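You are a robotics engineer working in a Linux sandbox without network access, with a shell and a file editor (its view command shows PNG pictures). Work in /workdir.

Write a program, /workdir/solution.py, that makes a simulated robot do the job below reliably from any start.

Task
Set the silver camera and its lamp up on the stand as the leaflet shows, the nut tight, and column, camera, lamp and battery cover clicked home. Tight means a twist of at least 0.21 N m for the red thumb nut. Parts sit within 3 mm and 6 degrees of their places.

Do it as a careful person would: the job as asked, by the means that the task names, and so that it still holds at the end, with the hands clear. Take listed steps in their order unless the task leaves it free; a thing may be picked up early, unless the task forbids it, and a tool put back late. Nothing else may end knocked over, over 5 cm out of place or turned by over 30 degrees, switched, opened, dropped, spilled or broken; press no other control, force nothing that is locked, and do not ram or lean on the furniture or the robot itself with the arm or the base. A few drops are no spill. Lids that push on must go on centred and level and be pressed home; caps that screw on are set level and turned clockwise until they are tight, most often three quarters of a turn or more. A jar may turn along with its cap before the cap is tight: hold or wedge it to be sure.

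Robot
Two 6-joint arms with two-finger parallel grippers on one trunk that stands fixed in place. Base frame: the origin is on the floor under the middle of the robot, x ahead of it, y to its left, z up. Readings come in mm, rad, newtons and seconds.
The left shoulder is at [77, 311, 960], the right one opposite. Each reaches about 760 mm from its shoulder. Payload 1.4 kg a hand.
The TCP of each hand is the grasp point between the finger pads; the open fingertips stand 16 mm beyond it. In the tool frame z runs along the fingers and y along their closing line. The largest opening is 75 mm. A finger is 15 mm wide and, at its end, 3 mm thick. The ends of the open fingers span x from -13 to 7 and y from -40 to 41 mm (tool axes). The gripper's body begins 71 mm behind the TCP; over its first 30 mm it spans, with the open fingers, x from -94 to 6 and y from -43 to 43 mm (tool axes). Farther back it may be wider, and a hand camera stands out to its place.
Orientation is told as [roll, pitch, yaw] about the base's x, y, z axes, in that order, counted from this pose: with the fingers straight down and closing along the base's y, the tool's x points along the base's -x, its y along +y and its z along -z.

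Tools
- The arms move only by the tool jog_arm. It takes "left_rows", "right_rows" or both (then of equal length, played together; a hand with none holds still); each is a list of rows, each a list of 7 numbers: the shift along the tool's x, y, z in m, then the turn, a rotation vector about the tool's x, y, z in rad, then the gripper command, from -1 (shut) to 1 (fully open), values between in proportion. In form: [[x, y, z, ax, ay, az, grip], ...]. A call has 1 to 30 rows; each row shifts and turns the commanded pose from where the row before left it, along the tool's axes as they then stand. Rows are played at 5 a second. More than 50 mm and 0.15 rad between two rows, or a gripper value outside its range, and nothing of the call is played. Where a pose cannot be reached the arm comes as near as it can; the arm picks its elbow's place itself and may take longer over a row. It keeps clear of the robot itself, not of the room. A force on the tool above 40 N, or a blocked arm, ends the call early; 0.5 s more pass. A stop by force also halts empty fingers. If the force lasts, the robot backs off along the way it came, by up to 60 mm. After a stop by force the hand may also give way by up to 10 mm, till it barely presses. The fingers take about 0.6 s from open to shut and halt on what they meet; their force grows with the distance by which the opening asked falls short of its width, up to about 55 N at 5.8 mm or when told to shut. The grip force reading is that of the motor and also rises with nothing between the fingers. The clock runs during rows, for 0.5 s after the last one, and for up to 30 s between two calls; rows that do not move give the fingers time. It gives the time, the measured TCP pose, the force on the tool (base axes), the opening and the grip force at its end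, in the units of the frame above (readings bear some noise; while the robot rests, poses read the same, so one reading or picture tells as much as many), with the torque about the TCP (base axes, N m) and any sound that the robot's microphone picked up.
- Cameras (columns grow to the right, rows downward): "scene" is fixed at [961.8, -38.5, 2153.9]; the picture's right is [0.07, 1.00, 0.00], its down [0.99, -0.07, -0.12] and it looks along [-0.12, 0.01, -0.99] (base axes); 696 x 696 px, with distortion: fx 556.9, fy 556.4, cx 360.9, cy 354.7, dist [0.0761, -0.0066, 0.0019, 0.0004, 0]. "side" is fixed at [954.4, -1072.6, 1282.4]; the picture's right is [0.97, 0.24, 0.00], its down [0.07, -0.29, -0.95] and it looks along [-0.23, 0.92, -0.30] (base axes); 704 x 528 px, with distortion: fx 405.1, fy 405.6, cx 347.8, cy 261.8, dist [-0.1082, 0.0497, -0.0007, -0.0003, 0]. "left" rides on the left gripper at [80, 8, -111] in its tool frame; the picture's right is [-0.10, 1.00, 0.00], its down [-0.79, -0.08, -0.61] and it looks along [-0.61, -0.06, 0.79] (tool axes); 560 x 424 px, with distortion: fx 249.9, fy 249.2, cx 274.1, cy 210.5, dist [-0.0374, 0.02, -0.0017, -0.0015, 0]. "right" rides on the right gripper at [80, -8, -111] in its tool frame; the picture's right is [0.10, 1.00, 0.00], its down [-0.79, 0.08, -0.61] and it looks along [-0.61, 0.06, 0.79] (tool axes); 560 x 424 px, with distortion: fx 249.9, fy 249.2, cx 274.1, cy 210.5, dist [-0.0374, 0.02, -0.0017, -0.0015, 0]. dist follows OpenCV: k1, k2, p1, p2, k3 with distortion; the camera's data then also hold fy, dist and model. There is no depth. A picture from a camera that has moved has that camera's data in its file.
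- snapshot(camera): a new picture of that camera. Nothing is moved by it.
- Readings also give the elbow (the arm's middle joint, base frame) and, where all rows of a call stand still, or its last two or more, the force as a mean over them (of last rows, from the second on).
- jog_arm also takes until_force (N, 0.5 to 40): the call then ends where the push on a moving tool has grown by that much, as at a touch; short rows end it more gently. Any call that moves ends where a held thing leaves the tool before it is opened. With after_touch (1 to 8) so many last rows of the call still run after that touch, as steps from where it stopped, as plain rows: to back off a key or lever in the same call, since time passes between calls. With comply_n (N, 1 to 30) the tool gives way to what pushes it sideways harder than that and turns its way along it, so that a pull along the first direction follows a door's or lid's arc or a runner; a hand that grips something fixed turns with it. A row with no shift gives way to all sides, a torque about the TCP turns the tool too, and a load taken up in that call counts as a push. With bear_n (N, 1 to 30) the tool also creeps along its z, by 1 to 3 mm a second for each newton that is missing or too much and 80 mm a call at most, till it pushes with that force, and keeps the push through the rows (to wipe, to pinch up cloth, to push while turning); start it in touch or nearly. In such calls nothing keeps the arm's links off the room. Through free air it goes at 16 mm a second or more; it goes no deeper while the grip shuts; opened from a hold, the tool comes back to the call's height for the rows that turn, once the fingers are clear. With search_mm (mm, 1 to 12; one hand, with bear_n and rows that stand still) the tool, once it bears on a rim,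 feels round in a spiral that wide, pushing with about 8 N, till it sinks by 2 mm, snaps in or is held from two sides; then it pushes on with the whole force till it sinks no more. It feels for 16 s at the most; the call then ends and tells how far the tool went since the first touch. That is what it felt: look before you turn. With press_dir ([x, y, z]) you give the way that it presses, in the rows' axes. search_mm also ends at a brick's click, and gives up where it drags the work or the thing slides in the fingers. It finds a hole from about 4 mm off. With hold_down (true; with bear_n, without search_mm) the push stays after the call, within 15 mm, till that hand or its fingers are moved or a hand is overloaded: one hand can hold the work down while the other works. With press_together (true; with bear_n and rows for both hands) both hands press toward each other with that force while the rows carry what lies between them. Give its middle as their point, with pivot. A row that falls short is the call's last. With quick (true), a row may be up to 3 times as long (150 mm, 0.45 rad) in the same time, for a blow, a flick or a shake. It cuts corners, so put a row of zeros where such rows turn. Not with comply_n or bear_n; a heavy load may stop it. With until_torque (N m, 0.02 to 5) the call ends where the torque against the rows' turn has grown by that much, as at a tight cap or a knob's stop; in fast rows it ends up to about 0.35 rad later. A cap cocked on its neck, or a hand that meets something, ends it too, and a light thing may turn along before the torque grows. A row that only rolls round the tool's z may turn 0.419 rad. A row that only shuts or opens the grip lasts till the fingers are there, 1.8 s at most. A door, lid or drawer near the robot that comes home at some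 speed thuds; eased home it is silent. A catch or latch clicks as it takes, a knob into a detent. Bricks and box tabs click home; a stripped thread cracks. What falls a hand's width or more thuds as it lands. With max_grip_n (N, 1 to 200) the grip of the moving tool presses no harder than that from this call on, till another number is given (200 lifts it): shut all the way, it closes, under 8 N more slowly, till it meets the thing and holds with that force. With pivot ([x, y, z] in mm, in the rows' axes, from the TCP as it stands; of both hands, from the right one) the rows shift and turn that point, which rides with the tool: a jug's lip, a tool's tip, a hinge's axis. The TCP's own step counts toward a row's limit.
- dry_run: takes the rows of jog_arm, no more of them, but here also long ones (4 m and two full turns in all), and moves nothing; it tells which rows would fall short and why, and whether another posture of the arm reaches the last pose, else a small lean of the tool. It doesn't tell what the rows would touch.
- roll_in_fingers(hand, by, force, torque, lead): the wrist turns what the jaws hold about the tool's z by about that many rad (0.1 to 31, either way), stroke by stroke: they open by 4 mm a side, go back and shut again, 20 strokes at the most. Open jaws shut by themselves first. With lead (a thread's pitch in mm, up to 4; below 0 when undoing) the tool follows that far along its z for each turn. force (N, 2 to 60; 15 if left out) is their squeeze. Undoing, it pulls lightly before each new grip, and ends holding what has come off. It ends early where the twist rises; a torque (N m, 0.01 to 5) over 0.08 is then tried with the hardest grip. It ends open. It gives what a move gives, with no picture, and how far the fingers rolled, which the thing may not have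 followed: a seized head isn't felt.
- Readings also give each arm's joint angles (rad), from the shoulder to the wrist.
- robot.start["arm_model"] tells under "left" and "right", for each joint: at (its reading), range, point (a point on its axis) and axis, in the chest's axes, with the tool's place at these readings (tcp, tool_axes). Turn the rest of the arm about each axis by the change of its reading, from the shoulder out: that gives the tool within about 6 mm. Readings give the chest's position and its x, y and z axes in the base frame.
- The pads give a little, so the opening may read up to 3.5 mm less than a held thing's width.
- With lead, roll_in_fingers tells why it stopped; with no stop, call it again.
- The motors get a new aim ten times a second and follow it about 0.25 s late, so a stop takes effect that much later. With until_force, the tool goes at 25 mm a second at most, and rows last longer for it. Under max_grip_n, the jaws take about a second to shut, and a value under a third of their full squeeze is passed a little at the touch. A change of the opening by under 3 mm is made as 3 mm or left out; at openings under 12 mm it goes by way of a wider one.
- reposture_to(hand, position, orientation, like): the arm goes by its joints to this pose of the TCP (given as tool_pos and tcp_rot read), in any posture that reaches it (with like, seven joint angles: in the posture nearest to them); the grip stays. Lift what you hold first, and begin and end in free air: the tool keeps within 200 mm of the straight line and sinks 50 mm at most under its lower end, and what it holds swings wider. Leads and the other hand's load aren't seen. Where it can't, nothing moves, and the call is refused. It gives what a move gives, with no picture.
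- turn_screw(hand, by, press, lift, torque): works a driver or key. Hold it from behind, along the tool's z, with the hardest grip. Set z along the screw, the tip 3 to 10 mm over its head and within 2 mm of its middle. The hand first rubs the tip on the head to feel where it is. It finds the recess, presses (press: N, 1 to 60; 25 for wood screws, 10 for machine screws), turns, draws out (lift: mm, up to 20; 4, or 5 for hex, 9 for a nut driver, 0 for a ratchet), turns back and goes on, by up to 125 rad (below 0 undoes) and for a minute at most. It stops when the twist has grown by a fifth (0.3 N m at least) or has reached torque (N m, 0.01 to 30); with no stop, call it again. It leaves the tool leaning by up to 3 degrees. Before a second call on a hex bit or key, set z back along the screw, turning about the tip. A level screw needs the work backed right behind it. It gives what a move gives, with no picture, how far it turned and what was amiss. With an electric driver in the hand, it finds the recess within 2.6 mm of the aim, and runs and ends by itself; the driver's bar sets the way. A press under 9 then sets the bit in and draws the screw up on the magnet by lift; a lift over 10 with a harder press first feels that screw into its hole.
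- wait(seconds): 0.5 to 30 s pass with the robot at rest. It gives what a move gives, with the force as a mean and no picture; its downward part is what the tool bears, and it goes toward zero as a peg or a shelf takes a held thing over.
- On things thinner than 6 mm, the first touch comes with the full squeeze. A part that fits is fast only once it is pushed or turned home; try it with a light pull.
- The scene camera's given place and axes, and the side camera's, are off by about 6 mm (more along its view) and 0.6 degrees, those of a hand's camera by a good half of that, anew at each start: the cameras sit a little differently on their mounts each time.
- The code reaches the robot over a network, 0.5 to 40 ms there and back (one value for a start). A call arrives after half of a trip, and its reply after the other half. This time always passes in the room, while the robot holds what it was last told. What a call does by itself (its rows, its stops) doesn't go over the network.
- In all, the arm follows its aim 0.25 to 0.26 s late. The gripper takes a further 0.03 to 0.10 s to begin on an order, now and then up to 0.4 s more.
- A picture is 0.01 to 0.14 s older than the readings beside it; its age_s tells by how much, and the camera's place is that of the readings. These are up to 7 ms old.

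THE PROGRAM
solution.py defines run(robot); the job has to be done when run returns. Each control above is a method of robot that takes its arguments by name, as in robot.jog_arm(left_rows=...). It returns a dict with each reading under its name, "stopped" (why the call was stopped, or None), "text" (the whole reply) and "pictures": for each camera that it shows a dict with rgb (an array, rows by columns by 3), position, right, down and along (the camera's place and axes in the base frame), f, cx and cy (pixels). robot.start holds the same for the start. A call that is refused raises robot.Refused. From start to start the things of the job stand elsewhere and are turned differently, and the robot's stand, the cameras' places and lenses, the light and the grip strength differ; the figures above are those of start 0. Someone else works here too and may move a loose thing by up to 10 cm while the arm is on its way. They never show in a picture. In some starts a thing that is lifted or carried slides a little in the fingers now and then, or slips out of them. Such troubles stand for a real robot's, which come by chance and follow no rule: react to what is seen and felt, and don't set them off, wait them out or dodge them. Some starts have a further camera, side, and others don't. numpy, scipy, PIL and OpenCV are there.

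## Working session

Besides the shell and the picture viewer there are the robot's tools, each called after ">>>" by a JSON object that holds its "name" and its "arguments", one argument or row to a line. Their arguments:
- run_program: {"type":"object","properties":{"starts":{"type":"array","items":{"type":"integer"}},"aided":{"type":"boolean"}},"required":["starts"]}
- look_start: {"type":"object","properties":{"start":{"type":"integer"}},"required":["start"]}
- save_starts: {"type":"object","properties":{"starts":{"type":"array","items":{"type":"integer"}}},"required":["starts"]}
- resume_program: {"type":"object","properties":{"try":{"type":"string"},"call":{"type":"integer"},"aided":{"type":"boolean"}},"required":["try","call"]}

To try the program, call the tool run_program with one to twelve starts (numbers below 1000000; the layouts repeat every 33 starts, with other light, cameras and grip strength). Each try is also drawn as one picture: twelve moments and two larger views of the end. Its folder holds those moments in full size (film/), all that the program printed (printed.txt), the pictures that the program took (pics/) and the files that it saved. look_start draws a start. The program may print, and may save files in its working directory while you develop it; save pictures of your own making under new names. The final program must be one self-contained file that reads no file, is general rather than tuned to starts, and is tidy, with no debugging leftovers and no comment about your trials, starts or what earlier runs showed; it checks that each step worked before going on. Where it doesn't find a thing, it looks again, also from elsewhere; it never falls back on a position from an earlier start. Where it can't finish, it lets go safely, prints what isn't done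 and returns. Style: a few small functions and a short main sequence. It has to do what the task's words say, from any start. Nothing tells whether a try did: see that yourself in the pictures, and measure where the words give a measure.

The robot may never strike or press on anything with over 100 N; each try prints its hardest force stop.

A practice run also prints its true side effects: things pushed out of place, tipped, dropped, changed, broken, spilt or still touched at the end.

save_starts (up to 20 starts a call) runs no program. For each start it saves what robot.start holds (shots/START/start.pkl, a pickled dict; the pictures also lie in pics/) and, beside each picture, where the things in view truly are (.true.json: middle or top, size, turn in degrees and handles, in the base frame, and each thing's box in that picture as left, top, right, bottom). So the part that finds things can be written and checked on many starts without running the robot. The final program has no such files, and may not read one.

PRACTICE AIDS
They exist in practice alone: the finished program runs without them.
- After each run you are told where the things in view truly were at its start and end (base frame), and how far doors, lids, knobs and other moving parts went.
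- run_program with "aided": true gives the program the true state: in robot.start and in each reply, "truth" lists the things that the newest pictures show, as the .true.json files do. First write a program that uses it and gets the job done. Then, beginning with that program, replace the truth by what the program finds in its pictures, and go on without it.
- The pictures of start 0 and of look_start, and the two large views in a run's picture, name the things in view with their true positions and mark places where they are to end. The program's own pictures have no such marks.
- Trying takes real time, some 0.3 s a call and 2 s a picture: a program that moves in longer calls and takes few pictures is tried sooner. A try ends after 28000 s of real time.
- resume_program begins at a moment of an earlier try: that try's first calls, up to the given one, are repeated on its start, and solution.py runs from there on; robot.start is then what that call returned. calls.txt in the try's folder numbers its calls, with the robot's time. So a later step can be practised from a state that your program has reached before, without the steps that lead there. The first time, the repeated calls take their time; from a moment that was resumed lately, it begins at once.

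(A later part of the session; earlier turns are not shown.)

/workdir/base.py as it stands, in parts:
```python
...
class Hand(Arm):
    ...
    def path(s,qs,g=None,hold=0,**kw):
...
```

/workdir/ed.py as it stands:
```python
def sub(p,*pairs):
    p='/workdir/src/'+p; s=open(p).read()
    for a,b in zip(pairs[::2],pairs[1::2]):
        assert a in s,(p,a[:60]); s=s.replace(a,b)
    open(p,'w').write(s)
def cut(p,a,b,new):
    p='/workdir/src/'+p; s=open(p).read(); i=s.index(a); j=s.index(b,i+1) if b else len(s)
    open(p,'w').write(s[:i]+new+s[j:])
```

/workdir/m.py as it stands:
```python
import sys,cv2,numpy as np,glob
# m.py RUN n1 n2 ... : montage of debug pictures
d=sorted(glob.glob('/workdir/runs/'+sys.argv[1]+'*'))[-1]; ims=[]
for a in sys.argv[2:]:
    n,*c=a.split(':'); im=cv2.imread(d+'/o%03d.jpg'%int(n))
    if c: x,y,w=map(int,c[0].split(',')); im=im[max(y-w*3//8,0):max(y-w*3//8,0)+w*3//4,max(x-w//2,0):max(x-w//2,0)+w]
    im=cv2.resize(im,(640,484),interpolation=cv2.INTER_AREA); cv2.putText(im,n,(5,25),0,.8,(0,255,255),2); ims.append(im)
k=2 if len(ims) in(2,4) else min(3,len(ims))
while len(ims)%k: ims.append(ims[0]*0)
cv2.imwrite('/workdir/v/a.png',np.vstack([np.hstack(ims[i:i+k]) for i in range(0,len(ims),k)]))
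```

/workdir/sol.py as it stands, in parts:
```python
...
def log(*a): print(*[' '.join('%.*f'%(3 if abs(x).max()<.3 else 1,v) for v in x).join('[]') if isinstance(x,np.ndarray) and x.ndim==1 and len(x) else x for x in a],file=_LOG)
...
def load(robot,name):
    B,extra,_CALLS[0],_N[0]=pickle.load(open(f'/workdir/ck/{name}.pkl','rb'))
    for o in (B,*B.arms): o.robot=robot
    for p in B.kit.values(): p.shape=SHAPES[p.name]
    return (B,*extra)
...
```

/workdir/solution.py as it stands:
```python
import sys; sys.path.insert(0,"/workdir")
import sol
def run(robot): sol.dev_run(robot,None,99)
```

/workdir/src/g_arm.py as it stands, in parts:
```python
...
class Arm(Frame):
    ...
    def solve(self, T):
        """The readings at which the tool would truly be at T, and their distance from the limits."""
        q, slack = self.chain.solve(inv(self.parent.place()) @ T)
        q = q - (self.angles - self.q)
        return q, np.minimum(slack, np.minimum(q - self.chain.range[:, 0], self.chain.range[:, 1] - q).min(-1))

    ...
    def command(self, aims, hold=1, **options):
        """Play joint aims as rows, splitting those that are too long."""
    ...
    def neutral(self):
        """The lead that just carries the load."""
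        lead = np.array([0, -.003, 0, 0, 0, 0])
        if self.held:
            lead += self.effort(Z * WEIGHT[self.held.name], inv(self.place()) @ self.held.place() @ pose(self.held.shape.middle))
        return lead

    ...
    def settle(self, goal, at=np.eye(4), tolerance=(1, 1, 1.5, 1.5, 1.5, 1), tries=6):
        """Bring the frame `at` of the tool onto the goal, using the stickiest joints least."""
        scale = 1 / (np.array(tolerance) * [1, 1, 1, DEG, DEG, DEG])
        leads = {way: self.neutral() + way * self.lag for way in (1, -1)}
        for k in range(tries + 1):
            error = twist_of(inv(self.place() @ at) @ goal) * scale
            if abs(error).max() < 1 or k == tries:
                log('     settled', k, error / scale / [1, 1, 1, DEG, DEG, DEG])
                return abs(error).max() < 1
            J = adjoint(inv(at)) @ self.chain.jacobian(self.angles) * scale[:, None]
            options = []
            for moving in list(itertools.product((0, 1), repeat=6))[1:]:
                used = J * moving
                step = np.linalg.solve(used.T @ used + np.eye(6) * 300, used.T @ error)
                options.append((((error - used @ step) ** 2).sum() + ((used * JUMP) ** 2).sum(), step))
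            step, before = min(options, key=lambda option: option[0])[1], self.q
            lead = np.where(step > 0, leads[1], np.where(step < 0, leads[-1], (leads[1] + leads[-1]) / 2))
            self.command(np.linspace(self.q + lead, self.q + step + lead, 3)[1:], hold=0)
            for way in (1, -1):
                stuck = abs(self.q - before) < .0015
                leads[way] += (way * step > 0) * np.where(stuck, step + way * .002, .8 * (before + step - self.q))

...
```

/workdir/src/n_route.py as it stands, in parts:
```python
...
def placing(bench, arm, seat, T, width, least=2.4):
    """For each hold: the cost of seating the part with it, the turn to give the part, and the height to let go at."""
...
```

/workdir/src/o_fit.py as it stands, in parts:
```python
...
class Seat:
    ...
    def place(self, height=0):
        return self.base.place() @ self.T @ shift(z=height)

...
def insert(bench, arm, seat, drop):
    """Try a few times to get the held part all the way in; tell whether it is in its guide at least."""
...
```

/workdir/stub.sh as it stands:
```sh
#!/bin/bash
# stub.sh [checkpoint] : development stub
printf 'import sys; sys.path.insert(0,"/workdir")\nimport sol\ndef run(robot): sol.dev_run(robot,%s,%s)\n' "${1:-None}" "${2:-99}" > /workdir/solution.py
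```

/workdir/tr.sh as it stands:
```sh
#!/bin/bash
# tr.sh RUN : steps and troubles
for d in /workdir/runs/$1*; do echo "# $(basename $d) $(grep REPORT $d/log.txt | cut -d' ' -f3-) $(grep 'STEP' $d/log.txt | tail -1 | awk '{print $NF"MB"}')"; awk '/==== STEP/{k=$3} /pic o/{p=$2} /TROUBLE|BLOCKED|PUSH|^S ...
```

>>> {"name": "run_program", "arguments": {
  "starts": [33,45,48,51,53,57]
}}

```text
start 33: the program ran to its end; ended at 1159 s after 739 calls; force stops 0; side effects: none; picture: runs/044_start33/film.png
truly, at the start (base frame, mm): photo stand foot middle [577.0, 52.0, 782.0], turned -91.0 degrees; camera bracket middle [431.0, 65.0, 782.0], turned -122.0 degrees; green battery middle [392.0, -198.0, 785.0], turned -26.0 degrees; green battery middle [556.0, -68.0, 785.0], turned 138.0 degrees; amber filter middle [467.0, -158.0, 807.0], turned -93.0 degrees; white diffuser middle [467.0, -248.0, 816.0], turned -93.0 degrees; square column middle [549.0, -147.0, 831.0], turned -93.0 degrees; red thumb nut middle [418.0, 255.0, 768.0], turned 34.0 degrees; silver camera middle [581.0, 198.0, 782.0], turned 173.0 degrees; black photo lamp middle [492.0, 290.0, 795.0], turned -90.0 degrees; blue battery cover middle [486.0, 208.0, 766.0], turned 82.0 degrees; blue washing bowl middle [590.0, -430.0, 801.0], turned 0.0 degrees; camera parts holder middle [502.0, -205.0, 771.0], turned -93.0 degrees; photo stand leaflet middle [655.0, 529.0, 893.0], turned -47.0 degrees
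truly, at the end (base frame, mm): photo stand foot middle [577.0, 52.0, 782.0], turned -91.0 degrees; camera bracket middle [576.0, 52.0, 891.0], turned -93.0 degrees; green battery middle [392.0, -198.0, 785.0], turned -26.0 degrees; green battery middle [556.0, -68.0, 785.0], turned 138.0 degrees; amber filter middle [467.0, -158.0, 807.0], turned -92.0 degrees; white diffuser middle [467.0, -248.0, 816.0], turned -92.0 degrees; square column middle [577.0, 52.0, 837.0], turned -92.0 degrees; red thumb nut middle [426.0, 287.0, 768.0], turned 78.0 degrees; silver camera middle [581.0, 198.0, 782.0], turned 173.0 degrees; black photo lamp middle [492.0, 290.0, 795.0], turned -90.0 degrees; blue battery cover middle [486.0, 208.0, 766.0], turned 82.0 degrees; camera parts holder middle [501.0, -204.0, 771.0], turned -92.0 degrees; blue washing bowl middle [590.0, -430.0, 801.0], turned 0.0 degrees; bracket rest middle [430.0, 48.0, 767.0], turned -99.0 degrees
Trouble: the nut does not go in.
Trouble: the nut does not go in.
Trouble: the nut does not go in.
Trouble: the nut is not where it was.
Trouble: the nut does not go in.
Trouble: the nut does not go in.
Trouble: the nut does not go in.
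Trouble: the nut does not go in.
GAVE UP at step 2

start 45: the program ran to its end; ended at 2833 s after 898 calls; force stops 0; side effects: none; picture: runs/044_start45/film.png
truly, at the start (base frame, mm): photo stand foot middle [513.0, 71.0, 782.0], turned -86.0 degrees; camera bracket middle [376.0, 99.0, 782.0], turned -80.0 degrees; green battery middle [436.0, -293.0, 785.0], turned 77.0 degrees; green battery middle [530.0, -271.0, 785.0], turned -105.0 degrees; amber filter middle [477.0, -126.0, 807.0], turned -82.0 degrees; white diffuser middle [493.0, -215.0, 816.0], turned -82.0 degrees; square column middle [556.0, -99.0, 831.0], turned -82.0 degrees; red thumb nut middle [500.0, 250.0, 768.0], turned -98.0 degrees; silver camera middle [568.0, 233.0, 782.0], turned 75.0 degrees; black photo lamp middle [428.0, 260.0, 784.0], turned 2.0 degrees; blue battery cover middle [359.0, 359.0, 766.0], turned 90.0 degrees; blue washing bowl middle [540.0, -430.0, 801.0], turned 0.0 degrees; photo stand leaflet middle [605.0, 528.0, 893.0], turned -48.0 degrees; camera parts holder middle [520.0, -165.0, 771.0], turned -82.0 degrees
truly, at the end (base frame, mm): photo stand foot middle [531.0, 18.0, 782.0], turned -105.0 degrees; camera bracket middle [531.0, 18.0, 891.0], turned -104.0 degrees; green battery middle [436.0, -293.0, 785.0], turned 77.0 degrees; green battery middle [530.0, -276.0, 785.0], turned -102.0 degrees; amber filter middle [478.0, -133.0, 807.0], turned -83.0 degrees; white diffuser middle [493.0, -222.0, 816.0], turned -83.0 degrees; square column middle [531.0, 18.0, 837.0], turned -106.0 degrees; red thumb nut middle [531.0, 18.0, 900.0], turned -177.0 degrees; silver camera middle [568.0, 233.0, 782.0], turned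 75.0 degrees; black photo lamp middle [428.0, 260.0, 784.0], turned 2.0 degrees; blue battery cover middle [359.0, 359.0, 766.0], turned 90.0 degrees; bracket rest middle [376.0, 99.0, 767.0], turned -80.0 degrees; blue washing bowl middle [540.0, -430.0, 801.0], turned 0.0 degrees; camera parts holder middle [520.0, -174.0, 771.0], turned -83.0 degrees; photo stand leaflet middle [605.0, 528.0, 893.0], turned -48.0 degrees
Trouble: the fingers missed the nut.
Trouble: the nut is not where it was.
Trouble: the nut is not where it was.
Trouble: the nut is not where it was.
Trouble: the nut is not where it was.
Trouble: the nut is not where it was.
Trouble: the nut is not where it was.
Trouble: the nut is not where it was.
GAVE UP at step 3

start 48: the program ran to its end; ended at 2430 s after 1453 calls; force stops 0; side effects: none; picture: runs/044_start48/film.png
truly, at the start (base frame, mm): photo stand foot middle [418.0, -65.0, 782.0], turned -71.0 degrees; camera bracket middle [251.0, 52.0, 777.0], turned 92.0 degrees; green battery middle [479.0, -192.0, 785.0], turned 91.0 degrees; green battery middle [244.0, -262.0, 785.0], turned -58.0 degrees; amber filter middle [320.0, -303.0, 807.0], turned -84.0 degrees; white diffuser middle [332.0, -393.0, 816.0], turned -84.0 degrees; square column middle [399.0, -280.0, 831.0], turned -84.0 degrees; red thumb nut middle [480.0, -287.0, 768.0], turned -87.0 degrees; silver camera middle [471.0, 105.0, 790.0], turned -98.0 degrees; black photo lamp middle [336.0, 100.0, 784.0], turned -155.0 degrees; blue battery cover middle [244.0, 248.0, 766.0], turned -100.0 degrees; bracket rest middle [291.0, -90.0, 767.0], turned -90.0 degrees; camera parts holder middle [361.0, -344.0, 771.0], turned -84.0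 degrees; glass cake dome middle [670.0, -230.0, 862.0], turned 0.0 degrees; photo stand leaflet middle [505.0, 378.0, 893.0], turned -48.0 degrees; blue washing bowl middle [440.0, -580.0, 801.0], turned 0.0 degrees
truly, at the end (base frame, mm): photo stand foot middle [418.0, -65.0, 782.0], turned -71.0 degrees; camera bracket middle [417.0, -64.0, 891.0], turned -71.0 degrees; green battery middle [443.0, -135.0, 944.0], turned -23.0 degrees; green battery middle [432.0, -107.0, 944.0], turned -105.0 degrees; amber filter middle [418.0, -128.0, 938.0], turned -71.0 degrees; white diffuser middle [411.0, -130.0, 946.0], turned -71.0 degrees; square column middle [418.0, -65.0, 837.0], turned 109.0 degrees; red thumb nut middle [418.0, -65.0, 900.0], turned -81.0 degrees; silver camera middle [388.0, -3.0, 921.0], turned -69.0 degrees; black photo lamp middle [429.0, -124.0, 926.0], turned -71.0 degrees; blue battery cover middle [437.0, -121.0, 968.0], turned -71.0 degrees; camera parts holder middle [361.0, -344.0, 771.0], turned -84.0 degrees; photo stand leaflet middle [505.0, 378.0, 893.0], turned -48.0 degrees; blue washing bowl middle [440.0, -580.0, 801.0], turned 0.0 degrees; bracket rest middle [305.0, -89.0, 767.0], turned -99.0 degrees
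Trouble: no way to bring the bracket to its place.
Trouble: the fingers missed the lamp.
Trouble: the lamp does not go in.
Trouble: the battery is not where it was.
Trouble: the cover is held awkwardly.
Trouble: the cover does not go in.
Trouble: the diffuser does not go in.

start 51: the program ran to its end; ended at 2274 s after 1097 calls; force stops 0; side effects: none; picture: runs/044_start51/film.png
truly, at the start (base frame, mm): photo stand foot middle [540.0, 31.0, 782.0], turned -93.0 degrees; camera bracket middle [381.0, 63.0, 778.0], turned -124.0 degrees; green battery middle [416.0, -297.0, 785.0], turned 76.0 degrees; green battery middle [329.0, -119.0, 767.0], turned -107.0 degrees; amber filter middle [405.0, -130.0, 807.0], turned -90.0 degrees; white diffuser middle [408.0, -220.0, 816.0], turned -90.0 degrees; square column middle [486.0, -115.0, 831.0], turned -90.0 degrees; red thumb nut middle [338.0, 296.0, 768.0], turned -168.0 degrees; silver camera middle [545.0, 225.0, 782.0], turned 136.0 degrees; black photo lamp middle [380.0, 223.0, 784.0], turned -6.0 degrees; blue battery cover middle [351.0, 393.0, 766.0], turned -81.0 degrees; bracket rest middle [397.0, 36.0, 767.0], turned -100.0 degrees; camera parts holder middle [441.0, -175.0, 771.0], turned -90.0 degrees; photo stand leaflet middle [605.0, 528.0, 893.0], turned -48.0 degrees
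truly, at the end (base frame, mm): photo stand foot middle [537.0, 30.0, 782.0], turned -95.0 degrees; camera bracket middle [537.0, 31.0, 891.0], turned -93.0 degrees; green battery middle [416.0, -297.0, 785.0], turned 76.0 degrees; green battery middle [329.0, -119.0, 767.0], turned -107.0 degrees; amber filter middle [405.0, -130.0, 807.0], turned -90.0 degrees; white diffuser middle [408.0, -220.0, 816.0], turned -90.0 degrees; square column middle [537.0, 30.0, 837.0], turned -95.0 degrees; red thumb nut middle [537.0, 30.0, 900.0], turned 95.0 degrees; silver camera middle [545.0, 225.0, 782.0], turned 136.0 degrees; black photo lamp middle [429.0, 52.0, 794.0], turned -97.0 degrees; blue battery cover middle [351.0, 393.0, 766.0], turned -81.0 degrees; camera parts holder middle [441.0, -175.0, 771.0], turned -90.0 degrees; blue washing bowl middle [540.0, -430.0, 801.0], turned 0.0 degrees; photo stand leaflet middle [605.0, 528.0, 893.0], turned -48.0 degrees; bracket rest middle [397.0, 36.0, 767.0], turned -100.0 degrees
Trouble: the foot is not where it was.
Trouble: the foot is not where it was.
Trouble: the foot is not where it was.
Trouble: the foot is not where it was.
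Trouble: the foot is not where it was.
Trouble: the foot is not where it was.
Trouble: the nut does not go in.
Trouble: the nut does not go in.
Trouble: the left arm was stopped.
Trouble: the lamp has left the fingers.
Trouble: the lamp is not where it was.
Trouble: the lamp is not where it was.
Trouble: the fingers do not get round the lamp.
Trouble: the lamp is not found.
Trouble: the lamp is not found.
Trouble: the lamp is not found.
GAVE UP at step 4

start 53: the program ran to its end; ended at 1551 s after 849 calls; force stops 0; side effects: none; picture: runs/044_start53/film.png
truly, at the start (base frame, mm): photo stand foot middle [541.0, -84.0, 782.0], turned -90.0 degrees; camera bracket middle [429.0, -98.0, 782.0], turned -85.0 degrees; green battery middle [504.0, -441.0, 785.0], turned 43.0 degrees; green battery middle [584.0, -198.0, 785.0], turned 98.0 degrees; amber filter middle [432.0, -274.0, 807.0], turned -86.0 degrees; white diffuser middle [441.0, -364.0, 816.0], turned -86.0 degrees; square column middle [512.0, -254.0, 831.0], turned -86.0 degrees; red thumb nut middle [405.0, 36.0, 768.0], turned 7.0 degrees; silver camera middle [624.0, 85.0, 782.0], turned 84.0 degrees; black photo lamp middle [451.0, 116.0, 795.0], turned -81.0 degrees; blue battery cover middle [550.0, 73.0, 766.0], turned -114.0 degrees; camera parts holder middle [471.0, -317.0, 771.0], turned -86.0 degrees; bracket rest middle [429.0, -98.0, 767.0], turned -85.0 degrees; photo stand leaflet middle [655.0, 378.0, 893.0], turned -48.0 degrees
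truly, at the end (base frame, mm): photo stand foot middle [540.0, -84.0, 782.0], turned -90.0 degrees; camera bracket middle [540.0, -84.0, 891.0], turned -92.0 degrees; green battery middle [504.0, -441.0, 785.0], turned 43.0 degrees; green battery middle [591.0, -208.0, 767.0], turned -145.0 degrees; amber filter middle [432.0, -274.0, 807.0], turned -86.0 degrees; white diffuser middle [441.0, -364.0, 816.0], turned -86.0 degrees; square column middle [540.0, -84.0, 837.0], turned -90.0 degrees; red thumb nut middle [540.0, -84.0, 900.0], turned -108.0 degrees; silver camera middle [624.0, 85.0, 782.0], turned 84.0 degrees; black photo lamp middle [529.0, -144.0, 926.0], turned -93.0 degrees; blue battery cover middle [623.0, -189.0, 766.0], turned -134.0 degrees; camera parts holder middle [471.0, -317.0, 771.0], turned -86.0 degrees; bracket rest middle [429.0, -98.0, 767.0], turned -85.0 degrees; photo stand leaflet middle [655.0, 378.0, 893.0], turned -48.0 degrees
Trouble: the fingers missed the lamp.
Trouble: the fingers missed the lamp.
Trouble: the fingers missed the lamp.
Trouble: the fingers missed the battery.
Trouble: no way to bring the battery to its place.
Trouble: no way to bring the battery to its place.
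Trouble: no way to bring the battery to its place.
Trouble: no way to bring the battery to its place.
Trouble: no way to bring the battery to its place.
Trouble: no way to bring the battery to its place.
Trouble: no way to bring the battery to its place.
GAVE UP at step 5

start 57: the program ran to its end; ended at 2361 s after 1505 calls; force stops 0; side effects: none; picture: runs/044_start57/film.png
truly, at the start (base frame, mm): photo stand foot middle [492.0, -65.0, 782.0], turned -87.0 degrees; camera bracket middle [339.0, -8.0, 768.0], turned -95.0 degrees; green battery middle [362.0, -338.0, 785.0], turned 162.0 degrees; green battery middle [592.0, -212.0, 785.0], turned 169.0 degrees; amber filter middle [425.0, -259.0, 807.0], turned -91.0 degrees; white diffuser middle [427.0, -349.0, 816.0], turned -91.0 degrees; square column middle [507.0, -245.0, 831.0], turned -91.0 degrees; red thumb nut middle [585.0, -161.0, 768.0], turned -2.0 degrees; silver camera middle [538.0, 103.0, 782.0], turned -14.0 degrees; black photo lamp middle [380.0, 183.0, 795.0], turned -94.0 degrees; blue battery cover middle [362.0, 270.0, 766.0], turned -111.0 degrees; bracket rest middle [374.0, -47.0, 767.0], turned -100.0 degrees; blue washing bowl middle [540.0, -530.0, 801.0], turned 0.0 degrees; camera parts holder middle [461.0, -304.0, 771.0], turned -91.0 degrees
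truly, at the end (base frame, mm): photo stand foot middle [492.0, -65.0, 782.0], turned -87.0 degrees; camera bracket middle [492.0, -65.0, 891.0], turned -89.0 degrees; green battery middle [493.0, -139.0, 944.0], turned -168.0 degrees; green battery middle [493.0, -110.0, 944.0], turned -9.0 degrees; amber filter middle [473.0, -125.0, 938.0], turned -89.0 degrees; white diffuser middle [465.0, -125.0, 946.0], turned -89.0 degrees; square column middle [492.0, -65.0, 837.0], turned -87.0 degrees; red thumb nut middle [492.0, -65.0, 900.0], turned 50.0 degrees; silver camera middle [483.0, 3.0, 921.0], turned -89.0 degrees; black photo lamp middle [484.0, -125.0, 926.0], turned -89.0 degrees; blue battery cover middle [493.0, -125.0, 968.0], turned -89.0 degrees; camera parts holder middle [461.0, -305.0, 771.0], turned -91.0 degrees; photo stand leaflet middle [605.0, 428.0, 893.0], turned -48.0 degrees; blue washing bowl middle [540.0, -530.0, 801.0], turned 0.0 degrees; bracket rest middle [375.0, -47.0, 767.0], turned -100.0 degrees
Trouble: the column does not go in.
Trouble: the nut is not where it was.
Trouble: the fingers missed the battery.
Trouble: the cover does not go in.
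Trouble: the cover does not go in.
```

```bash
cd /workdir; ./tr.sh 044
```

```text
# 044_start33 off [ -9. -10.] calls 30 pics 10 517MB
  s2 o044 nut does not go in call 242
  s2 o052 nut does not go in call 311
  s2 o061 nut does not go in call 354
  s2 o069 nut is not where it was call 382
  s2 o078 nut does not go in call 422
  s2 o094 nut does not go in call 532
  s2 o109 nut does not go in call 632
  s2 o123 nut does not go in call 738
  s2 o123 END call 739 19:35:26
# 044_start45 off [ -2. -17.] battery(6,0) battery2(5,1) diffuser(5,1) calls 31 pics 9 483MB
  s3 o063 STOP stopped in row 2 (left hand): the held thing left the tool; the commanded pose is now
  s3 o064 fingers missed the nut call 475
  s3 o066 nut is not where it was call 483
  s3 o090 nut is not where it was call 549
  s3 o114 nut is not where it was call 618
  s3 o138 nut is not where it was call 684
  s3 o162 nut is not where it was call 753
  s3 o185 nut is not where it was call 825
  s3 o209 nut is not where it was call 896
  s3 o209 END call 898 19:54:50
# 044_start48 off [13.  0.] bracket(2,31) battery(6,0) calls 29 pics 9 741MB
  s1 o020 PUSH bracket [np.float64(2.5), np.float64(2.5), np.float64(2.5), np.float64(2.5)]
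  s1 o022 no way to bring the bracket to its place call 85
  s4 o078 fingers missed the lamp call 552
  s4 o091 BLOCKED [-0.6 -5.3 3.7 1.5 0.5 0.4] [1.2 -0.5 0.7]
  s4 o092 BLOCKED [-1.2 -4.9 3.9 0.8 -0.9 0.1] [3.5 0.1 2.0]
  s4 o099 lamp does not go in call 666
  s4 o113 STOP stopped in row 12 (left hand): the arm was blocked; the commanded pose is now the mea
  s5 o119 battery is not where it was call 796
  s7 o155 cover is held awkwardly call 974
  s7 o163 BLOCKED [-1.7 -8.7 -8.9 -0.6 -4.4 2.8] [0.2 -4.7 -0.1]
  s7 o164 BLOCKED [-2.5 -8.8 -8.1 -0.5 -3.7 2.4] [1.5 -6.0 -1.9]
  s7 o171 cover does not go in call 1072
  s9 o206 diffuser does not go in call 1299
  s10 o228 END call 1453 19:50:31
# 044_start51 off [-1. -6.] bracket(3,5) battery2(1,179) calls 27 pics 9 571MB
  s1 o025 foot is not where it was call 121
  s1 o030 foot is not where it was call 135
  s1 o035 foot is not where it was call 149
  s1 o040 foot is not where it was call 163
  s1 o045 foot is not where it was call 177
  s1 o050 foot is not where it was call 191
  s2 o085 nut does not go in call 349
  s2 o103 nut does not go in call 459
  s4 o145 BLOCKED [4.3 1.0 -18.0 -0.1 0.0 -0.4] [-2.3 0.0 -0.2]
  s4 o147 STOP stopped in row 13 (left hand): the held thing left the tool; the commanded pose is no
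  s4 o147 left arm was stopped call 920
  s4 o147 lamp has left the fingers call 920
  s4 o152 lamp is not where it was call 935
  s4 o157 lamp is not where it was call 949
# 044_start53 off [ 2. -5.] battery(8,0) calls 28 pics 9 528MB
  s4 o085 BLOCKED [-12.4 1.8 -4.5 -1.3 -4.3 1.5] [2.7 3.5 8.1]
  s4 o086 fingers missed the lamp call 635
  s4 o090 fingers missed the lamp call 665
  s4 o095 fingers missed the lamp call 701
  s4 o100 BLOCKED [-4.0 1.9 -0.2 1.2 0.8 -0.4] [-3.9 -4.1 0.1]
  s5 o112 BLOCKED [19.4 19.6 9.9 -2.8 1.2 3.1] [6.0 -0.4 -0.4]
  s5 o113 fingers missed the battery call 840
  s5 o116 no way to bring the battery to its place call 848
  s5 o116 no way to bring the battery to its place call 848
  s5 o116 no way to bring the battery to its place call 848
  s5 o116 no way to bring the battery to its place call 848
  s5 o116 no way to bring the battery to its place call 848
  s5 o116 no way to bring the battery to its place call 848
  s5 o116 no way to bring the battery to its place call 848
# 044_start57 off [3. 3.] battery:M calls 27 pics 9 590MB
  s0 o024 column does not go in call 90
  s2 o051 nut is not where it was call 222
  s4 o091 BLOCKED [6.9 2.7 1.2 -0.2 2.3 1.7] [-0.4 0.6 1.4]
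  s6 o128 BLOCKED [-1.2 -4.3 0.4 1.8 -0.2 -0.5] [-2.1 -1.3 -0.6]
  s6 o129 BLOCKED [-2.9 6.3 3.4 -0.2 0.3 -1.2] [3.9 -0.6 0.0]
  s6 o130 fingers missed the battery call 909
  s7 o166 cover does not go in call 1142
  s7 o178 cover does not go in call 1226
  s7 o178 STOP None ["right hand out of reach, approached as far as the arm can: row 1 (row 1: the a
  s10 o215 BLOCKED [-9.7 -1.4 -3.9 -0.7 -0.2 0.6] [0.9 -0.3 2.1]
  s10 o237 END call 1505 19:50:08
```

```bash
cd /workdir; cat > st.sh <<'E'
#!/bin/bash
# st.sh RUN_startS FROM_PIC TO_PIC [extra filter] : log between two pictures
awk -v a=$(printf 'o%03d' $2) -v b=$(printf 'o%03d' $3) 'p{print} $0~"pic "a{p=1} $0~"pic "b{exit}' /workdir/runs/$1*/log.txt | grep -v "^     settled\|^   go \|jog_arm ..stopped${4:+\\|$4}" | sed 's/^ *//; s/ True / T /; s/ False / F /; s/\(\.[0-9]\)[0-9][0-9]\([] ]\)/\1\2/g; s/-0\.0/0/g; s/0\.0\([] ]\)/0\1/g' | cut -c1-${W:-120}
E
chmod +x st.sh; grep "ROUTE nut" runs/044_start33/log.txt | head -3; ./st.sh 044_start33 35 44 "fit [^n]\|group" | head -60
```

```text
ROUTE nut 0.88 left 30 [0.0 0.0 10.0] [0.5 0.5 -0.7]
ROUTE nut 0.17 left 30 [0.2 0.2 10.4] [0.5 0.5 -0.7]
ROUTE nut 0.88 left 30 [0.0 0.0 10.0] [0.2 0.7 -0.7]
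pic o036 call 195
feel 3 [0.7 -2.1 8.0 0.3 0.2 0] [-4.9 -4.4 8.0]
feel 4 [0.7 -1.5 8.4 0.1 0.1 -0.1] [-3.1 -3.2 7.8]
feel 5 [-1.2 -0.1 -0.1 -0.6 -0.1 0.8] [-2.7 -3.7 7.0]
slide [-1.2 -0.1 -0.1 -0.6 -0.1 0.8] [-2.7 -3.7 7.0]
pic o037 call 202
seated bracket [True] [0 0.2 -0.4 -0.1 0.2 -0.7]
CHECKPOINT 044_33_2 call 202
==== STEP 2 call 202 19:27:40 MB 517
ROUTE nut 0.88 left 30 [0 0 10] [0.5 0.5 -0.7]
pic o038 call 207
pic o039 call 211
at grip 20 [-0.6 -0.1 0.2 0 -0.2 0.8] [-1.5 1.0 0.1]
gripped nut 28.5 52.5 [-2.9 0.5 0.3]
fit nut T q 0.56 n 65 s 0.5 [0.3 0.2 0.7 0 -0.4 0]
pic o040 call 223
fit nut T q 0.51 n 65 s 0.2 [0 0 0 0 0 0]
pic o041 call 226
watch 24 seen 0.83 across 0.78 [-232.4 -241.4 2.0]
pic o042 call 228
pic o043 call 234
fit nut T q 0.59 n 63 s 0.2 [0 0.2 0 0 0 0]
pic o044 call 235
```

```bash
cd /workdir; ./st.sh 044_start33 44 47 "fit [^n]\|group" | head -24; grep -h "lined\|TROUBLE" runs/044_start33/log.txt | sed -n '6,30p' | cut -c1-100; rm -f v/a.png; python m.py 044_start33 41 42 44 43:560,424,400
```

```text
lined 27 [1.9 -0.5 31.0 0.1 0 -0.1] [2.2 2.5 1.1]
TROUBLE the nut does not go in call 242
fit nut T q 0.44 n 64 s 0.1 [0 0 0 -0.1 0 0]
pic o045 call 243
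ROUTE nut 0.17 left 30 [0.2 0.2 10.4] [0.5 0.5 -0.7]
fit nut T q 0.45 n 64 s 0.1 [0.1 0.2 0 0 0 0]
pic o046 call 246
watch 24 seen 0.92 across 0.60 [-279.9 -180.4 37.7]
pic o047 call 248
  lined 10.0 [1.3 -1.5 8.1 -0.7 0.0 -0.2] [0.7 0.9 0.8]
  lined 10.0 [1.3 -1.4 8.3 -0.0 -0.2 -0.3] [0.8 1.0 0.8]
  lined 27 [1.9 -0.5 31.0 0.1 -0.0 -0.1] [2.2 2.5 1.1]
TROUBLE the nut does not go in call 242
  lined 27 [0.8 0.1 29.3 0.7 0.5 0.1] [2.6 3.0 1.0]
  lined 18.77513024350602 [7.8 -0.3 30.4 0.5 -1.2 -0.4] [2.7 3.1 1.3]
  lined 19.33789143720437 [9.7 -0.7 36.9 1.1 -1.3 -0.8] [2.7 3.1 1.3]
  lined 22.597348405907688 [6.4 5.2 35.1 1.3 -1.3 0.5] [2.7 3.1 1.3]
  lined 21.697053410798013 [0.8 -0.6 22.7 0.4 0.6 -0.7] [2.7 3.1 1.3]
  lined 8.3 [0.3 1.1 8.2 0.7 0.4 0.3] [2.9 3.3 1.2]
TROUBLE the nut does not go in call 311
  lined 27 [7.9 3.7 48.3 5.0 -4.5 -0.8] [1.2 1.6 1.4]
TROUBLE the nut does not go in call 354
TROUBLE the nut is not where it was call 382
  lined 27 [1.8 2.0 33.7 3.2 -0.5 -0.0] [1.2 2.1 1.3]
TROUBLE the nut does not go in call 422
  lined 27 [2.8 0.6 27.9 -2.2 1.0 -0.7] [1.2 2.0 1.2]
  lined 18.122403329069662 [0.7 -1.0 16.6 -0.9 1.5 -0.4] [1.2 2.0 1.2]
  lined 8.3 [-0.6 -0.3 9.0 -0.7 -0.3 0.2] [1.0 1.6 0.9]
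  lined 8.3 [1.8 1.9 12.3 -1.8 0.8 0.1] [1.0 2.2 1.1]
  lined 8.3 [0.1 1.4 10.4 1.3 0.6 0.3] [1.1 1.8 1.1]
  lined 8.3 [3.8 -0.8 8.3 -1.1 0.6 -0.3] [1.0 1.8 0.8]
TROUBLE the nut does not go in call 532
  lined 27 [1.9 -1.7 28.3 -0.0 1.5 0.2] [1.4 3.0 0.9]
  lined 18.285203766909113 [3.0 -0.4 21.6 -0.1 0.6 -0.2] [1.5 3.1 1.1]
```

View /workdir/v/a.png

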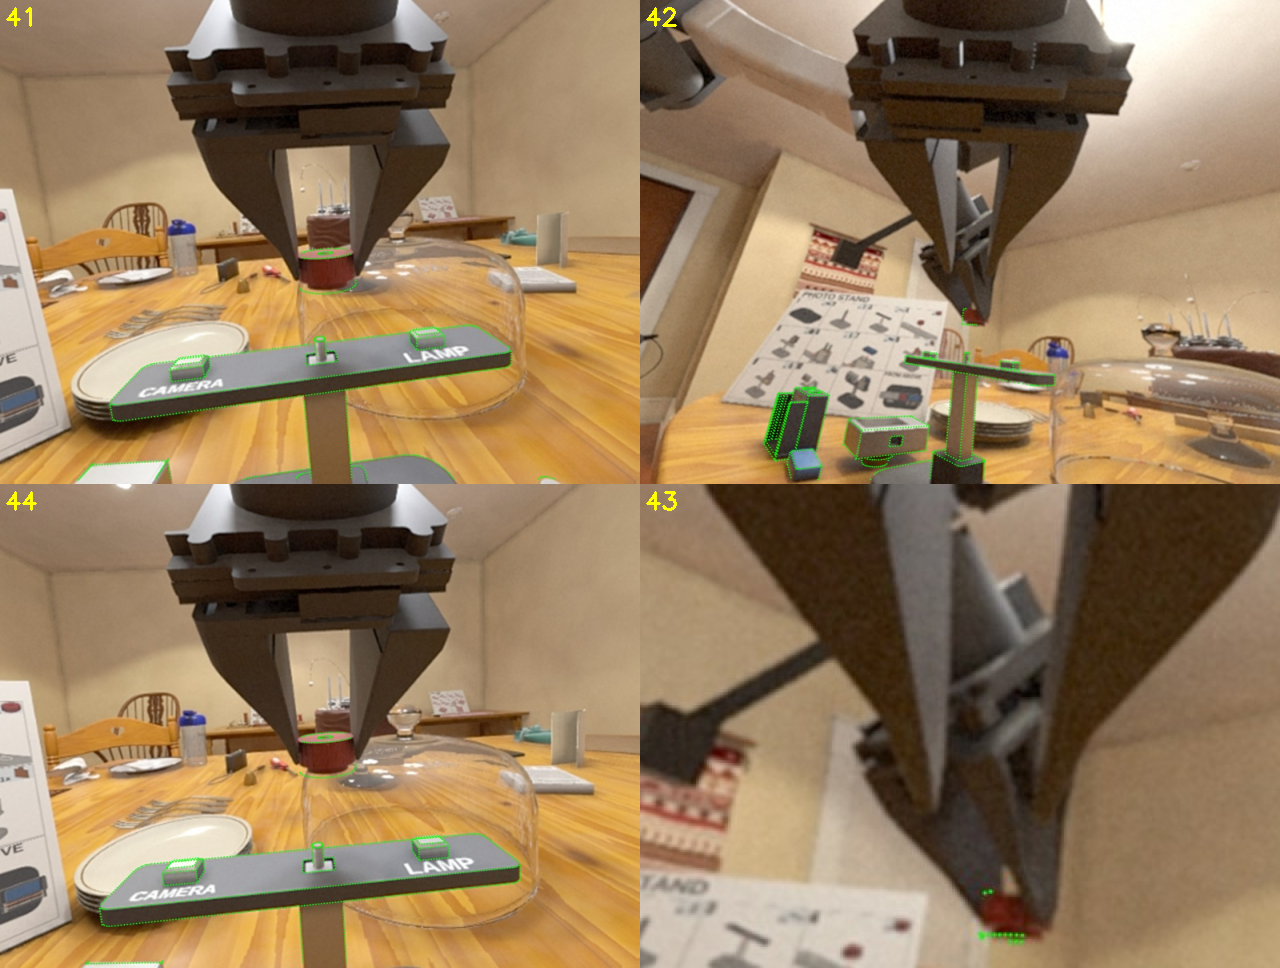

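```bash
cd /workdir; sed -n '/pic o047/,/pic o052/p' runs/044_start33/log.txt | grep "settled\|STOP\|jog" | head -12 | cut -c1-150; sed -n '262,266p' runs/044_start33/calls.txt | cut -c1-300; ls runs/044_start33 | grep -v jpg; cat > t.py <<'E'
from sol import *
import sol
B,seats,k=load(None,'044_33_2'); seat=seats[2]; arm=B.left
B.robot=None
G=GRASPS('nut',False); i=np.argmin(np.linalg.norm(G.T[:,:3,2]-[0,.7,-.7],axis=1)+np.linalg.norm((G.T@inv(FINGERTIP))[:,:3,3]-[0,0,10],axis=1)+(G.T[:,2,0]>0))
c,w,d=placing(B,arm,seat,G.T[i][None],np.array([30.]),0); print(c)
for h in (0,27): print(*arm.solve(seat.place(h)@w[0]@G.T[i]))
print(arm.chain.range.T)
E
python t.py
```

```text
     settled 4 [-0.8 2.6 -0.2 0.2 -0.4 0.5]
     settled 6 [-0.8 -0.1 -2.3 -0.7 -0.5 -0.1]
     settled 4 [-8.0 0.2 -11.4 -0.5 1.2 0.4]
     settled 4 [-10.1 0.3 -17.4 -1.1 1.3 0.8]
     settled 4 [-6.8 -5.4 -12.2 -1.3 1.3 -0.5]
     settled 2 [-0.8 0.6 -1.1 -0.4 -0.6 0.7]
     settled 4 [1.0 1.6 0.4 -0.8 -0.6 -0.1]
     settled 6 [-0.3 -1.1 0.1 -0.7 -0.4 -0.3]
     settled 5 [-0.0 0.4 -0.7 -1.0 -0.6 -0.5]
262 508.0 s jog_arm
263 508.9 s jog_arm
264 509.8 s jog_arm
265 510.9 s jog_arm
266 511.8 s jog_arm
calls.txt
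film
film.png
log.txt
pics
printed.txt
solution.py
[0.176]
[0.536 0.744 1.208 0.506 1.951 0.36 ] 0.3580795945307224
[0.536 0.734 1.118 0.607 1.951 0.359] 0.3128793907600914
[[-2.583 -1.536  0.035 -1.536  0.035 -2.059]
 [ 3.019  2.059  3.054  1.536  3.107  2.059]]
```

```bash
cd /workdir; cat > /tmp/e.py <<'E'
import sys; sys.path.insert(0,'/workdir')
from ed import *
sub('g_arm.py',"""                log('     settled', k, error / scale / [1, 1, 1, DEG, DEG, DEG])
""","""                log('     settled', k, error / scale / [1, 1, 1, DEG, DEG, DEG], *(['q', self.q * 100, 'lead', (self.aim - self.q - self.neutral()) * 1000, self.wrench] if abs(error).max() > 2.5 else []))
""")
E
python /tmp/e.py; ./stub.sh "'044_33_2'" 2; sed -i 's/^import sol$/import sol\nimport functools; sol.persist=lambda B,f,*a:[sol.contextlib.suppress(sol.Trouble).__exit__(None,None,None) or _t(B,f,a) for _ in range(2)]\ndef _t(B,f,a):\n    try: f(B,*a)\n    except sol.Trouble as e: sol.log("TROUBLE",e)/' solution.py; cat solution.py
```

```text
import sys; sys.path.insert(0,"/workdir")
import sol
import functools; sol.persist=lambda B,f,*a:[sol.contextlib.suppress(sol.Trouble).__exit__(None,None,None) or _t(B,f,a) for _ in range(2)]
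def _t(B,f,a):
    try: f(B,*a)
    except sol.Trouble as e: sol.log("TROUBLE",e)
def run(robot): sol.dev_run(robot,'044_33_2',2)
```

>>> {"name": "resume_program", "arguments": {
  "try": "044_start33",
  "call": 202
}}

```text
start 33: the program ran to its end; ended at 535 s after 68 calls; force stops 0; side effects: none; picture: runs/045_start33/film.png
truly, at the start (base frame, mm): photo stand foot middle [577.0, 52.0, 782.0], turned -91.0 degrees; camera bracket middle [431.0, 65.0, 782.0], turned -122.0 degrees; green battery middle [392.0, -198.0, 785.0], turned -26.0 degrees; green battery middle [556.0, -68.0, 785.0], turned 138.0 degrees; amber filter middle [467.0, -158.0, 807.0], turned -93.0 degrees; white diffuser middle [467.0, -248.0, 816.0], turned -93.0 degrees; square column middle [549.0, -147.0, 831.0], turned -93.0 degrees; red thumb nut middle [418.0, 255.0, 768.0], turned 34.0 degrees; silver camera middle [581.0, 198.0, 782.0], turned 173.0 degrees; black photo lamp middle [492.0, 290.0, 795.0], turned -90.0 degrees; blue battery cover middle [486.0, 208.0, 766.0], turned 82.0 degrees; blue washing bowl middle [590.0, -430.0, 801.0], turned 0.0 degrees; camera parts holder middle [502.0, -205.0, 771.0], turned -93.0 degrees; photo stand leaflet middle [655.0, 529.0, 893.0], turned -47.0 degrees
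truly, at the end (base frame, mm): photo stand foot middle [577.0, 52.0, 782.0], turned -91.0 degrees; camera bracket middle [577.0, 52.0, 891.0], turned -90.0 degrees; green battery middle [392.0, -198.0, 785.0], turned -26.0 degrees; green battery middle [556.0, -68.0, 785.0], turned 138.0 degrees; amber filter middle [467.0, -158.0, 807.0], turned -92.0 degrees; white diffuser middle [467.0, -248.0, 816.0], turned -92.0 degrees; square column middle [577.0, 52.0, 837.0], turned -92.0 degrees; red thumb nut middle [421.0, 258.0, 768.0], turned -49.0 degrees; silver camera middle [581.0, 198.0, 782.0], turned 173.0 degrees; black photo lamp middle [492.0, 290.0, 795.0], turned -90.0 degrees; blue battery cover middle [486.0, 208.0, 766.0], turned 82.0 degrees; camera parts holder middle [501.0, -204.0, 771.0], turned -92.0 degrees; blue washing bowl middle [590.0, -430.0, 801.0], turned 0.0 degrees; bracket rest middle [430.0, 48.0, 767.0], turned -99.0 degrees
```

```bash
cd /workdir; grep "ROUTE\|lined\| q \[\|TROUBLE\|watch" runs/045*/log.txt | cut -c1-200 | head -24
```

```text
ROUTE nut 0.88 left 30 [0.0 0.0 10.0] [0.5 0.5 -0.7]
  watch 24 seen 0.83 across 0.73 [-241.1 -227.6 48.2]
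     settled 4 [-3.2 1.5 -5.0 -0.6 -0.1 -0.4] q [55.1 74.6 106.5 64.8 199.1 38.7] lead [-3.2 0.2 61.5 -2.1 2.6 8.4] [0.1 -0.5 0.5 -0.0 -0.1 0.0]
     settled 6 [-11.2 -3.7 -18.8 -0.9 2.2 -0.2] q [54.4 74.9 101.8 65.3 197.7 38.4] lead [-3.4 -3.2 38.7 -4.0 17.8 11.9] [-4.1 1.8 -2.7 -0.1 -0.0 -0.0]
  lined 27 [10.5 3.4 46.3 0.9 -2.2 0.2] [2.0 2.4 1.1]
TROUBLE the nut does not go in
ROUTE nut 0.14 left 30 [0.1 0.2 11.1] [0.4 0.5 -0.7]
  watch 24 seen 0.88 across 0.78 [-232.5 -241.3 2.0]
     settled 4 [2.7 1.5 3.8 -0.8 -1.3 0.0] q [54.9 74.3 109.6 63.4 199.3 37.2] lead [-1.5 0.6 43.2 -18.6 3.4 -0.7] [1.2 -0.7 2.1 -0.0 0.0 0.0]
     settled 6 [-2.6 0.1 -5.4 -2.0 2.8 0.3] q [53.1 80.5 91.6 81.3 192.2 40.0] lead [-5.3 -10.7 31.0 -7.7 14.5 -4.6] [-3.4 1.7 -2.3 -0.1 -0.0 0.0]
  lined 27 [2.4 -0.4 32.5 2.0 -2.8 -0.3] [1.4 1.6 1.2]
TROUBLE the nut does not go in
```

```bash
cd /workdir; cat > /tmp/e.py <<'E'
import sys; sys.path.insert(0,'/workdir')
from ed import *
sub('g_arm.py',"""            self.command(np.linspace(self.q + lead, self.q + step + lead, 3)[1:], hold=0)
""","""            self.command(np.linspace(self.q + lead, self.q + step + lead, 3)[1:], hold=0)
            if VERBOSE: log('       dq', (self.q - before) * 1000, 'want', step * 1000, 'lead', (self.aim - self.q - self.neutral()) * 1000, self.wrench[:3])
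""")
E
python /tmp/e.py; echo "VERBOSE=False" >> sol.py; sed -i 's/^import sol$/import sol; sol.VERBOSE=True/; s/range(2)/range(1)/; s/sol.log("TROUBLE",e)/sol.log("TROUBLE",e)\n_s=sol.Arm.settle\ndef settle(s,*a,**k):\n    r=_s(s,*a,**k)\n    if abs(s.aim-s.q)[2]>.035: sol.log(s.robot.last["text"])\n    return r\nsol.Arm.settle=settle/' solution.py
```

```text
(no output)
```

>>> {"name": "resume_program", "arguments": {
  "try": "044_start33",
  "call": 202
}}

```text
start 33: the program ran to its end; ended at 509 s after 51 calls; force stops 0; side effects: none; picture: runs/046_start33/film.png
truly, at the start (base frame, mm): photo stand foot middle [577.0, 52.0, 782.0], turned -91.0 degrees; camera bracket middle [431.0, 65.0, 782.0], turned -122.0 degrees; green battery middle [392.0, -198.0, 785.0], turned -26.0 degrees; green battery middle [556.0, -68.0, 785.0], turned 138.0 degrees; amber filter middle [467.0, -158.0, 807.0], turned -93.0 degrees; white diffuser middle [467.0, -248.0, 816.0], turned -93.0 degrees; square column middle [549.0, -147.0, 831.0], turned -93.0 degrees; red thumb nut middle [418.0, 255.0, 768.0], turned 34.0 degrees; silver camera middle [581.0, 198.0, 782.0], turned 173.0 degrees; black photo lamp middle [492.0, 290.0, 795.0], turned -90.0 degrees; blue battery cover middle [486.0, 208.0, 766.0], turned 82.0 degrees; blue washing bowl middle [590.0, -430.0, 801.0], turned 0.0 degrees; camera parts holder middle [502.0, -205.0, 771.0], turned -93.0 degrees; photo stand leaflet middle [655.0, 529.0, 893.0], turned -47.0 degrees
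truly, at the end (base frame, mm): photo stand foot middle [577.0, 52.0, 782.0], turned -91.0 degrees; camera bracket middle [577.0, 52.0, 891.0], turned -90.0 degrees; green battery middle [392.0, -198.0, 785.0], turned -26.0 degrees; green battery middle [556.0, -68.0, 785.0], turned 138.0 degrees; amber filter middle [467.0, -158.0, 807.0], turned -92.0 degrees; white diffuser middle [467.0, -248.0, 816.0], turned -92.0 degrees; square column middle [577.0, 52.0, 837.0], turned -92.0 degrees; red thumb nut middle [432.0, 272.0, 768.0], turned 3.0 degrees; silver camera middle [581.0, 198.0, 782.0], turned 173.0 degrees; black photo lamp middle [492.0, 290.0, 795.0], turned -90.0 degrees; blue battery cover middle [486.0, 208.0, 766.0], turned 82.0 degrees; camera parts holder middle [501.0, -204.0, 771.0], turned -92.0 degrees; blue washing bowl middle [590.0, -430.0, 801.0], turned 0.0 degrees; bracket rest middle [430.0, 48.0, 767.0], turned -99.0 degrees
```

```bash
cd /workdir; sed -n '/watch/,/TROUBLE/p' runs/046*/log.txt | grep -v "fit \|group" | cut -c1-200 | head -42
```

```text
  watch 24 seen 0.83 across 0.73 [-241.1 -227.6 48.2]
   go right 22 [72]
  pic o042 call 226
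       dq [1.8 1.4 -1.5 18.3 6.8 0.2] want [0.0 0.0 17.9 11.8 14.2 16.1] lead [-1.8 -1.4 37.5 10.4 20.4 28.9] [-0.7 1.3 -1.0]
       dq [0.8 0.5 0.0 6.8 4.8 15.5] want [0.0 0.0 16.1 0.0 6.3 18.3] lead [-0.8 -0.5 49.7 -9.4 20.4 33.9] [0.9 0.7 0.4]
       dq [2.4 -0.7 8.9 -1.5 -0.6 -0.6] want [0.0 0.0 18.2 -11.0 0.0 0.0] lead [-2.4 0.7 61.0 -26.6 4.2 10.8] [1.2 -0.3 2.2]
       dq [0.7 0.0 16.8 -14.2 11.8 -0.3] want [0.0 0.0 13.9 -15.2 11.6 0.0] lead [-0.7 -0.0 56.2 -31.0 19.9 10.5] [1.2 -1.6 1.6]
     settled 4 [0.9 0.5 1.3 -0.6 -0.9 -0.2]
time_s: 470.1
left_tool_pos: [568.9, 51.3, 941.7]
left_tcp_rot: [0.089, -0.777, -0.054]
left_wrist_force: [1.2, -1.6, 1.6]
left_wrist_torque: [-0.03, 0.07, -0.05]
left_gripper_width: 28.3
left_finger_force: 51.3
left_joint angles: [0.548, 0.738, 0.0, 1.101, 0.623, 1.993, 0.379]
left_elbow: [229.1, 197.1, 1155.2]
right_tool_pos: [397.6, -51.5, 948.5]
right_tcp_rot: [-1.223, -0.482, 1.935]
right_wrist_force: [-0.7, -1.4, 1.9]
right_wrist_torque: [0.0, 0.07, 0.02]
right_gripper_width: 18.4
right_finger_force: 0.0
right_joint angles: [0.829, 0.044, 0.0, 2.569, -0.723, 1.855, -0.97]
right_elbow: [81.1, -277.1, 1223.9]
left joints allow a turn about the tool's z of: [2.443, -1.571]
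chest position: [0.2, -0.0, 959.9]
chest axes: [[1.0, 0.0, 0.0], [0.0, 1.0, 0.0], [0.0, 0.0, 1.0]]
  pic o043 call 232
  pic o044 call 233
       dq [-26.2 61.1 -163.8 134.1 -96.1 6.9] want [-29.7 44.5 -113.9 132.7 -102.5 23.3] lead [-11.0 14.8 31.8 15.4 -19.3 29.4] [-7.6 3.4 -2.4]
       dq [-7.2 47.5 -75.4 109.0 -34.8 18.5] want [-13.6 39.0 -63.0 92.6 -29.4 21.9] lead [-16.7 9.6 34.3 -0.9 -12.6 29.6] [-7.2 5.0 -2.1]
       dq [-14.2 34.9 -76.8 51.5 0.3 5.8] want [-9.7 29.5 -64.1 43.5 0.0 6.1] lead [-11.0 5.9 44.5 -5.7 -0.5 29.2] [-8.2 5.2 -1.2]
       dq [4.8 5.5 -31.3 10.8 -11.7 1.2] want [0.0 0.0 0.0 0.0 -13.6 0.0] lead [-7.0 -17.8 61.3 -21.4 -15.5 6.8] [-5.5 4.3 -2.3]
       dq [0.8 -0.1 -10.2 0.9 3.0 -0.6] want [0.0 0.0 19.2 0.0 7.7 0.0] lead [-3.0 -12.1 47.4 -11.4 18.0 8.7] [-5.5 4.0 -2.5]
       dq [0.0 -2.4 5.3 -2.5 5.1 -0.9] want [0.0 0.0 28.6 0.0 6.7 0.0] lead [-2.2 -9.9 64.8 -8.0 18.6 9.0] [-0.6 -0.1 0.1]
     settled 6 [-5.7 -2.2 -9.8 -2.2 5.4 0.4] q [50.7 88.4 74.9 92.7 185.9 41.0] lead [-2.2 -9.9 64.8 -8.0 18.6 9.0] [-0.6 -0.1 0.1 -0.1 0.0 -0.0]
time_s: 476.6
left_tool_pos: [572.6, 50.2, 950.2]
left_tcp_rot: [-0.002, -0.641, -0.009]
left_wrist_force: [-0.6, -0.1, 0.1]
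left_wrist_torque: [-0.12, 0.01, -0.01]
```

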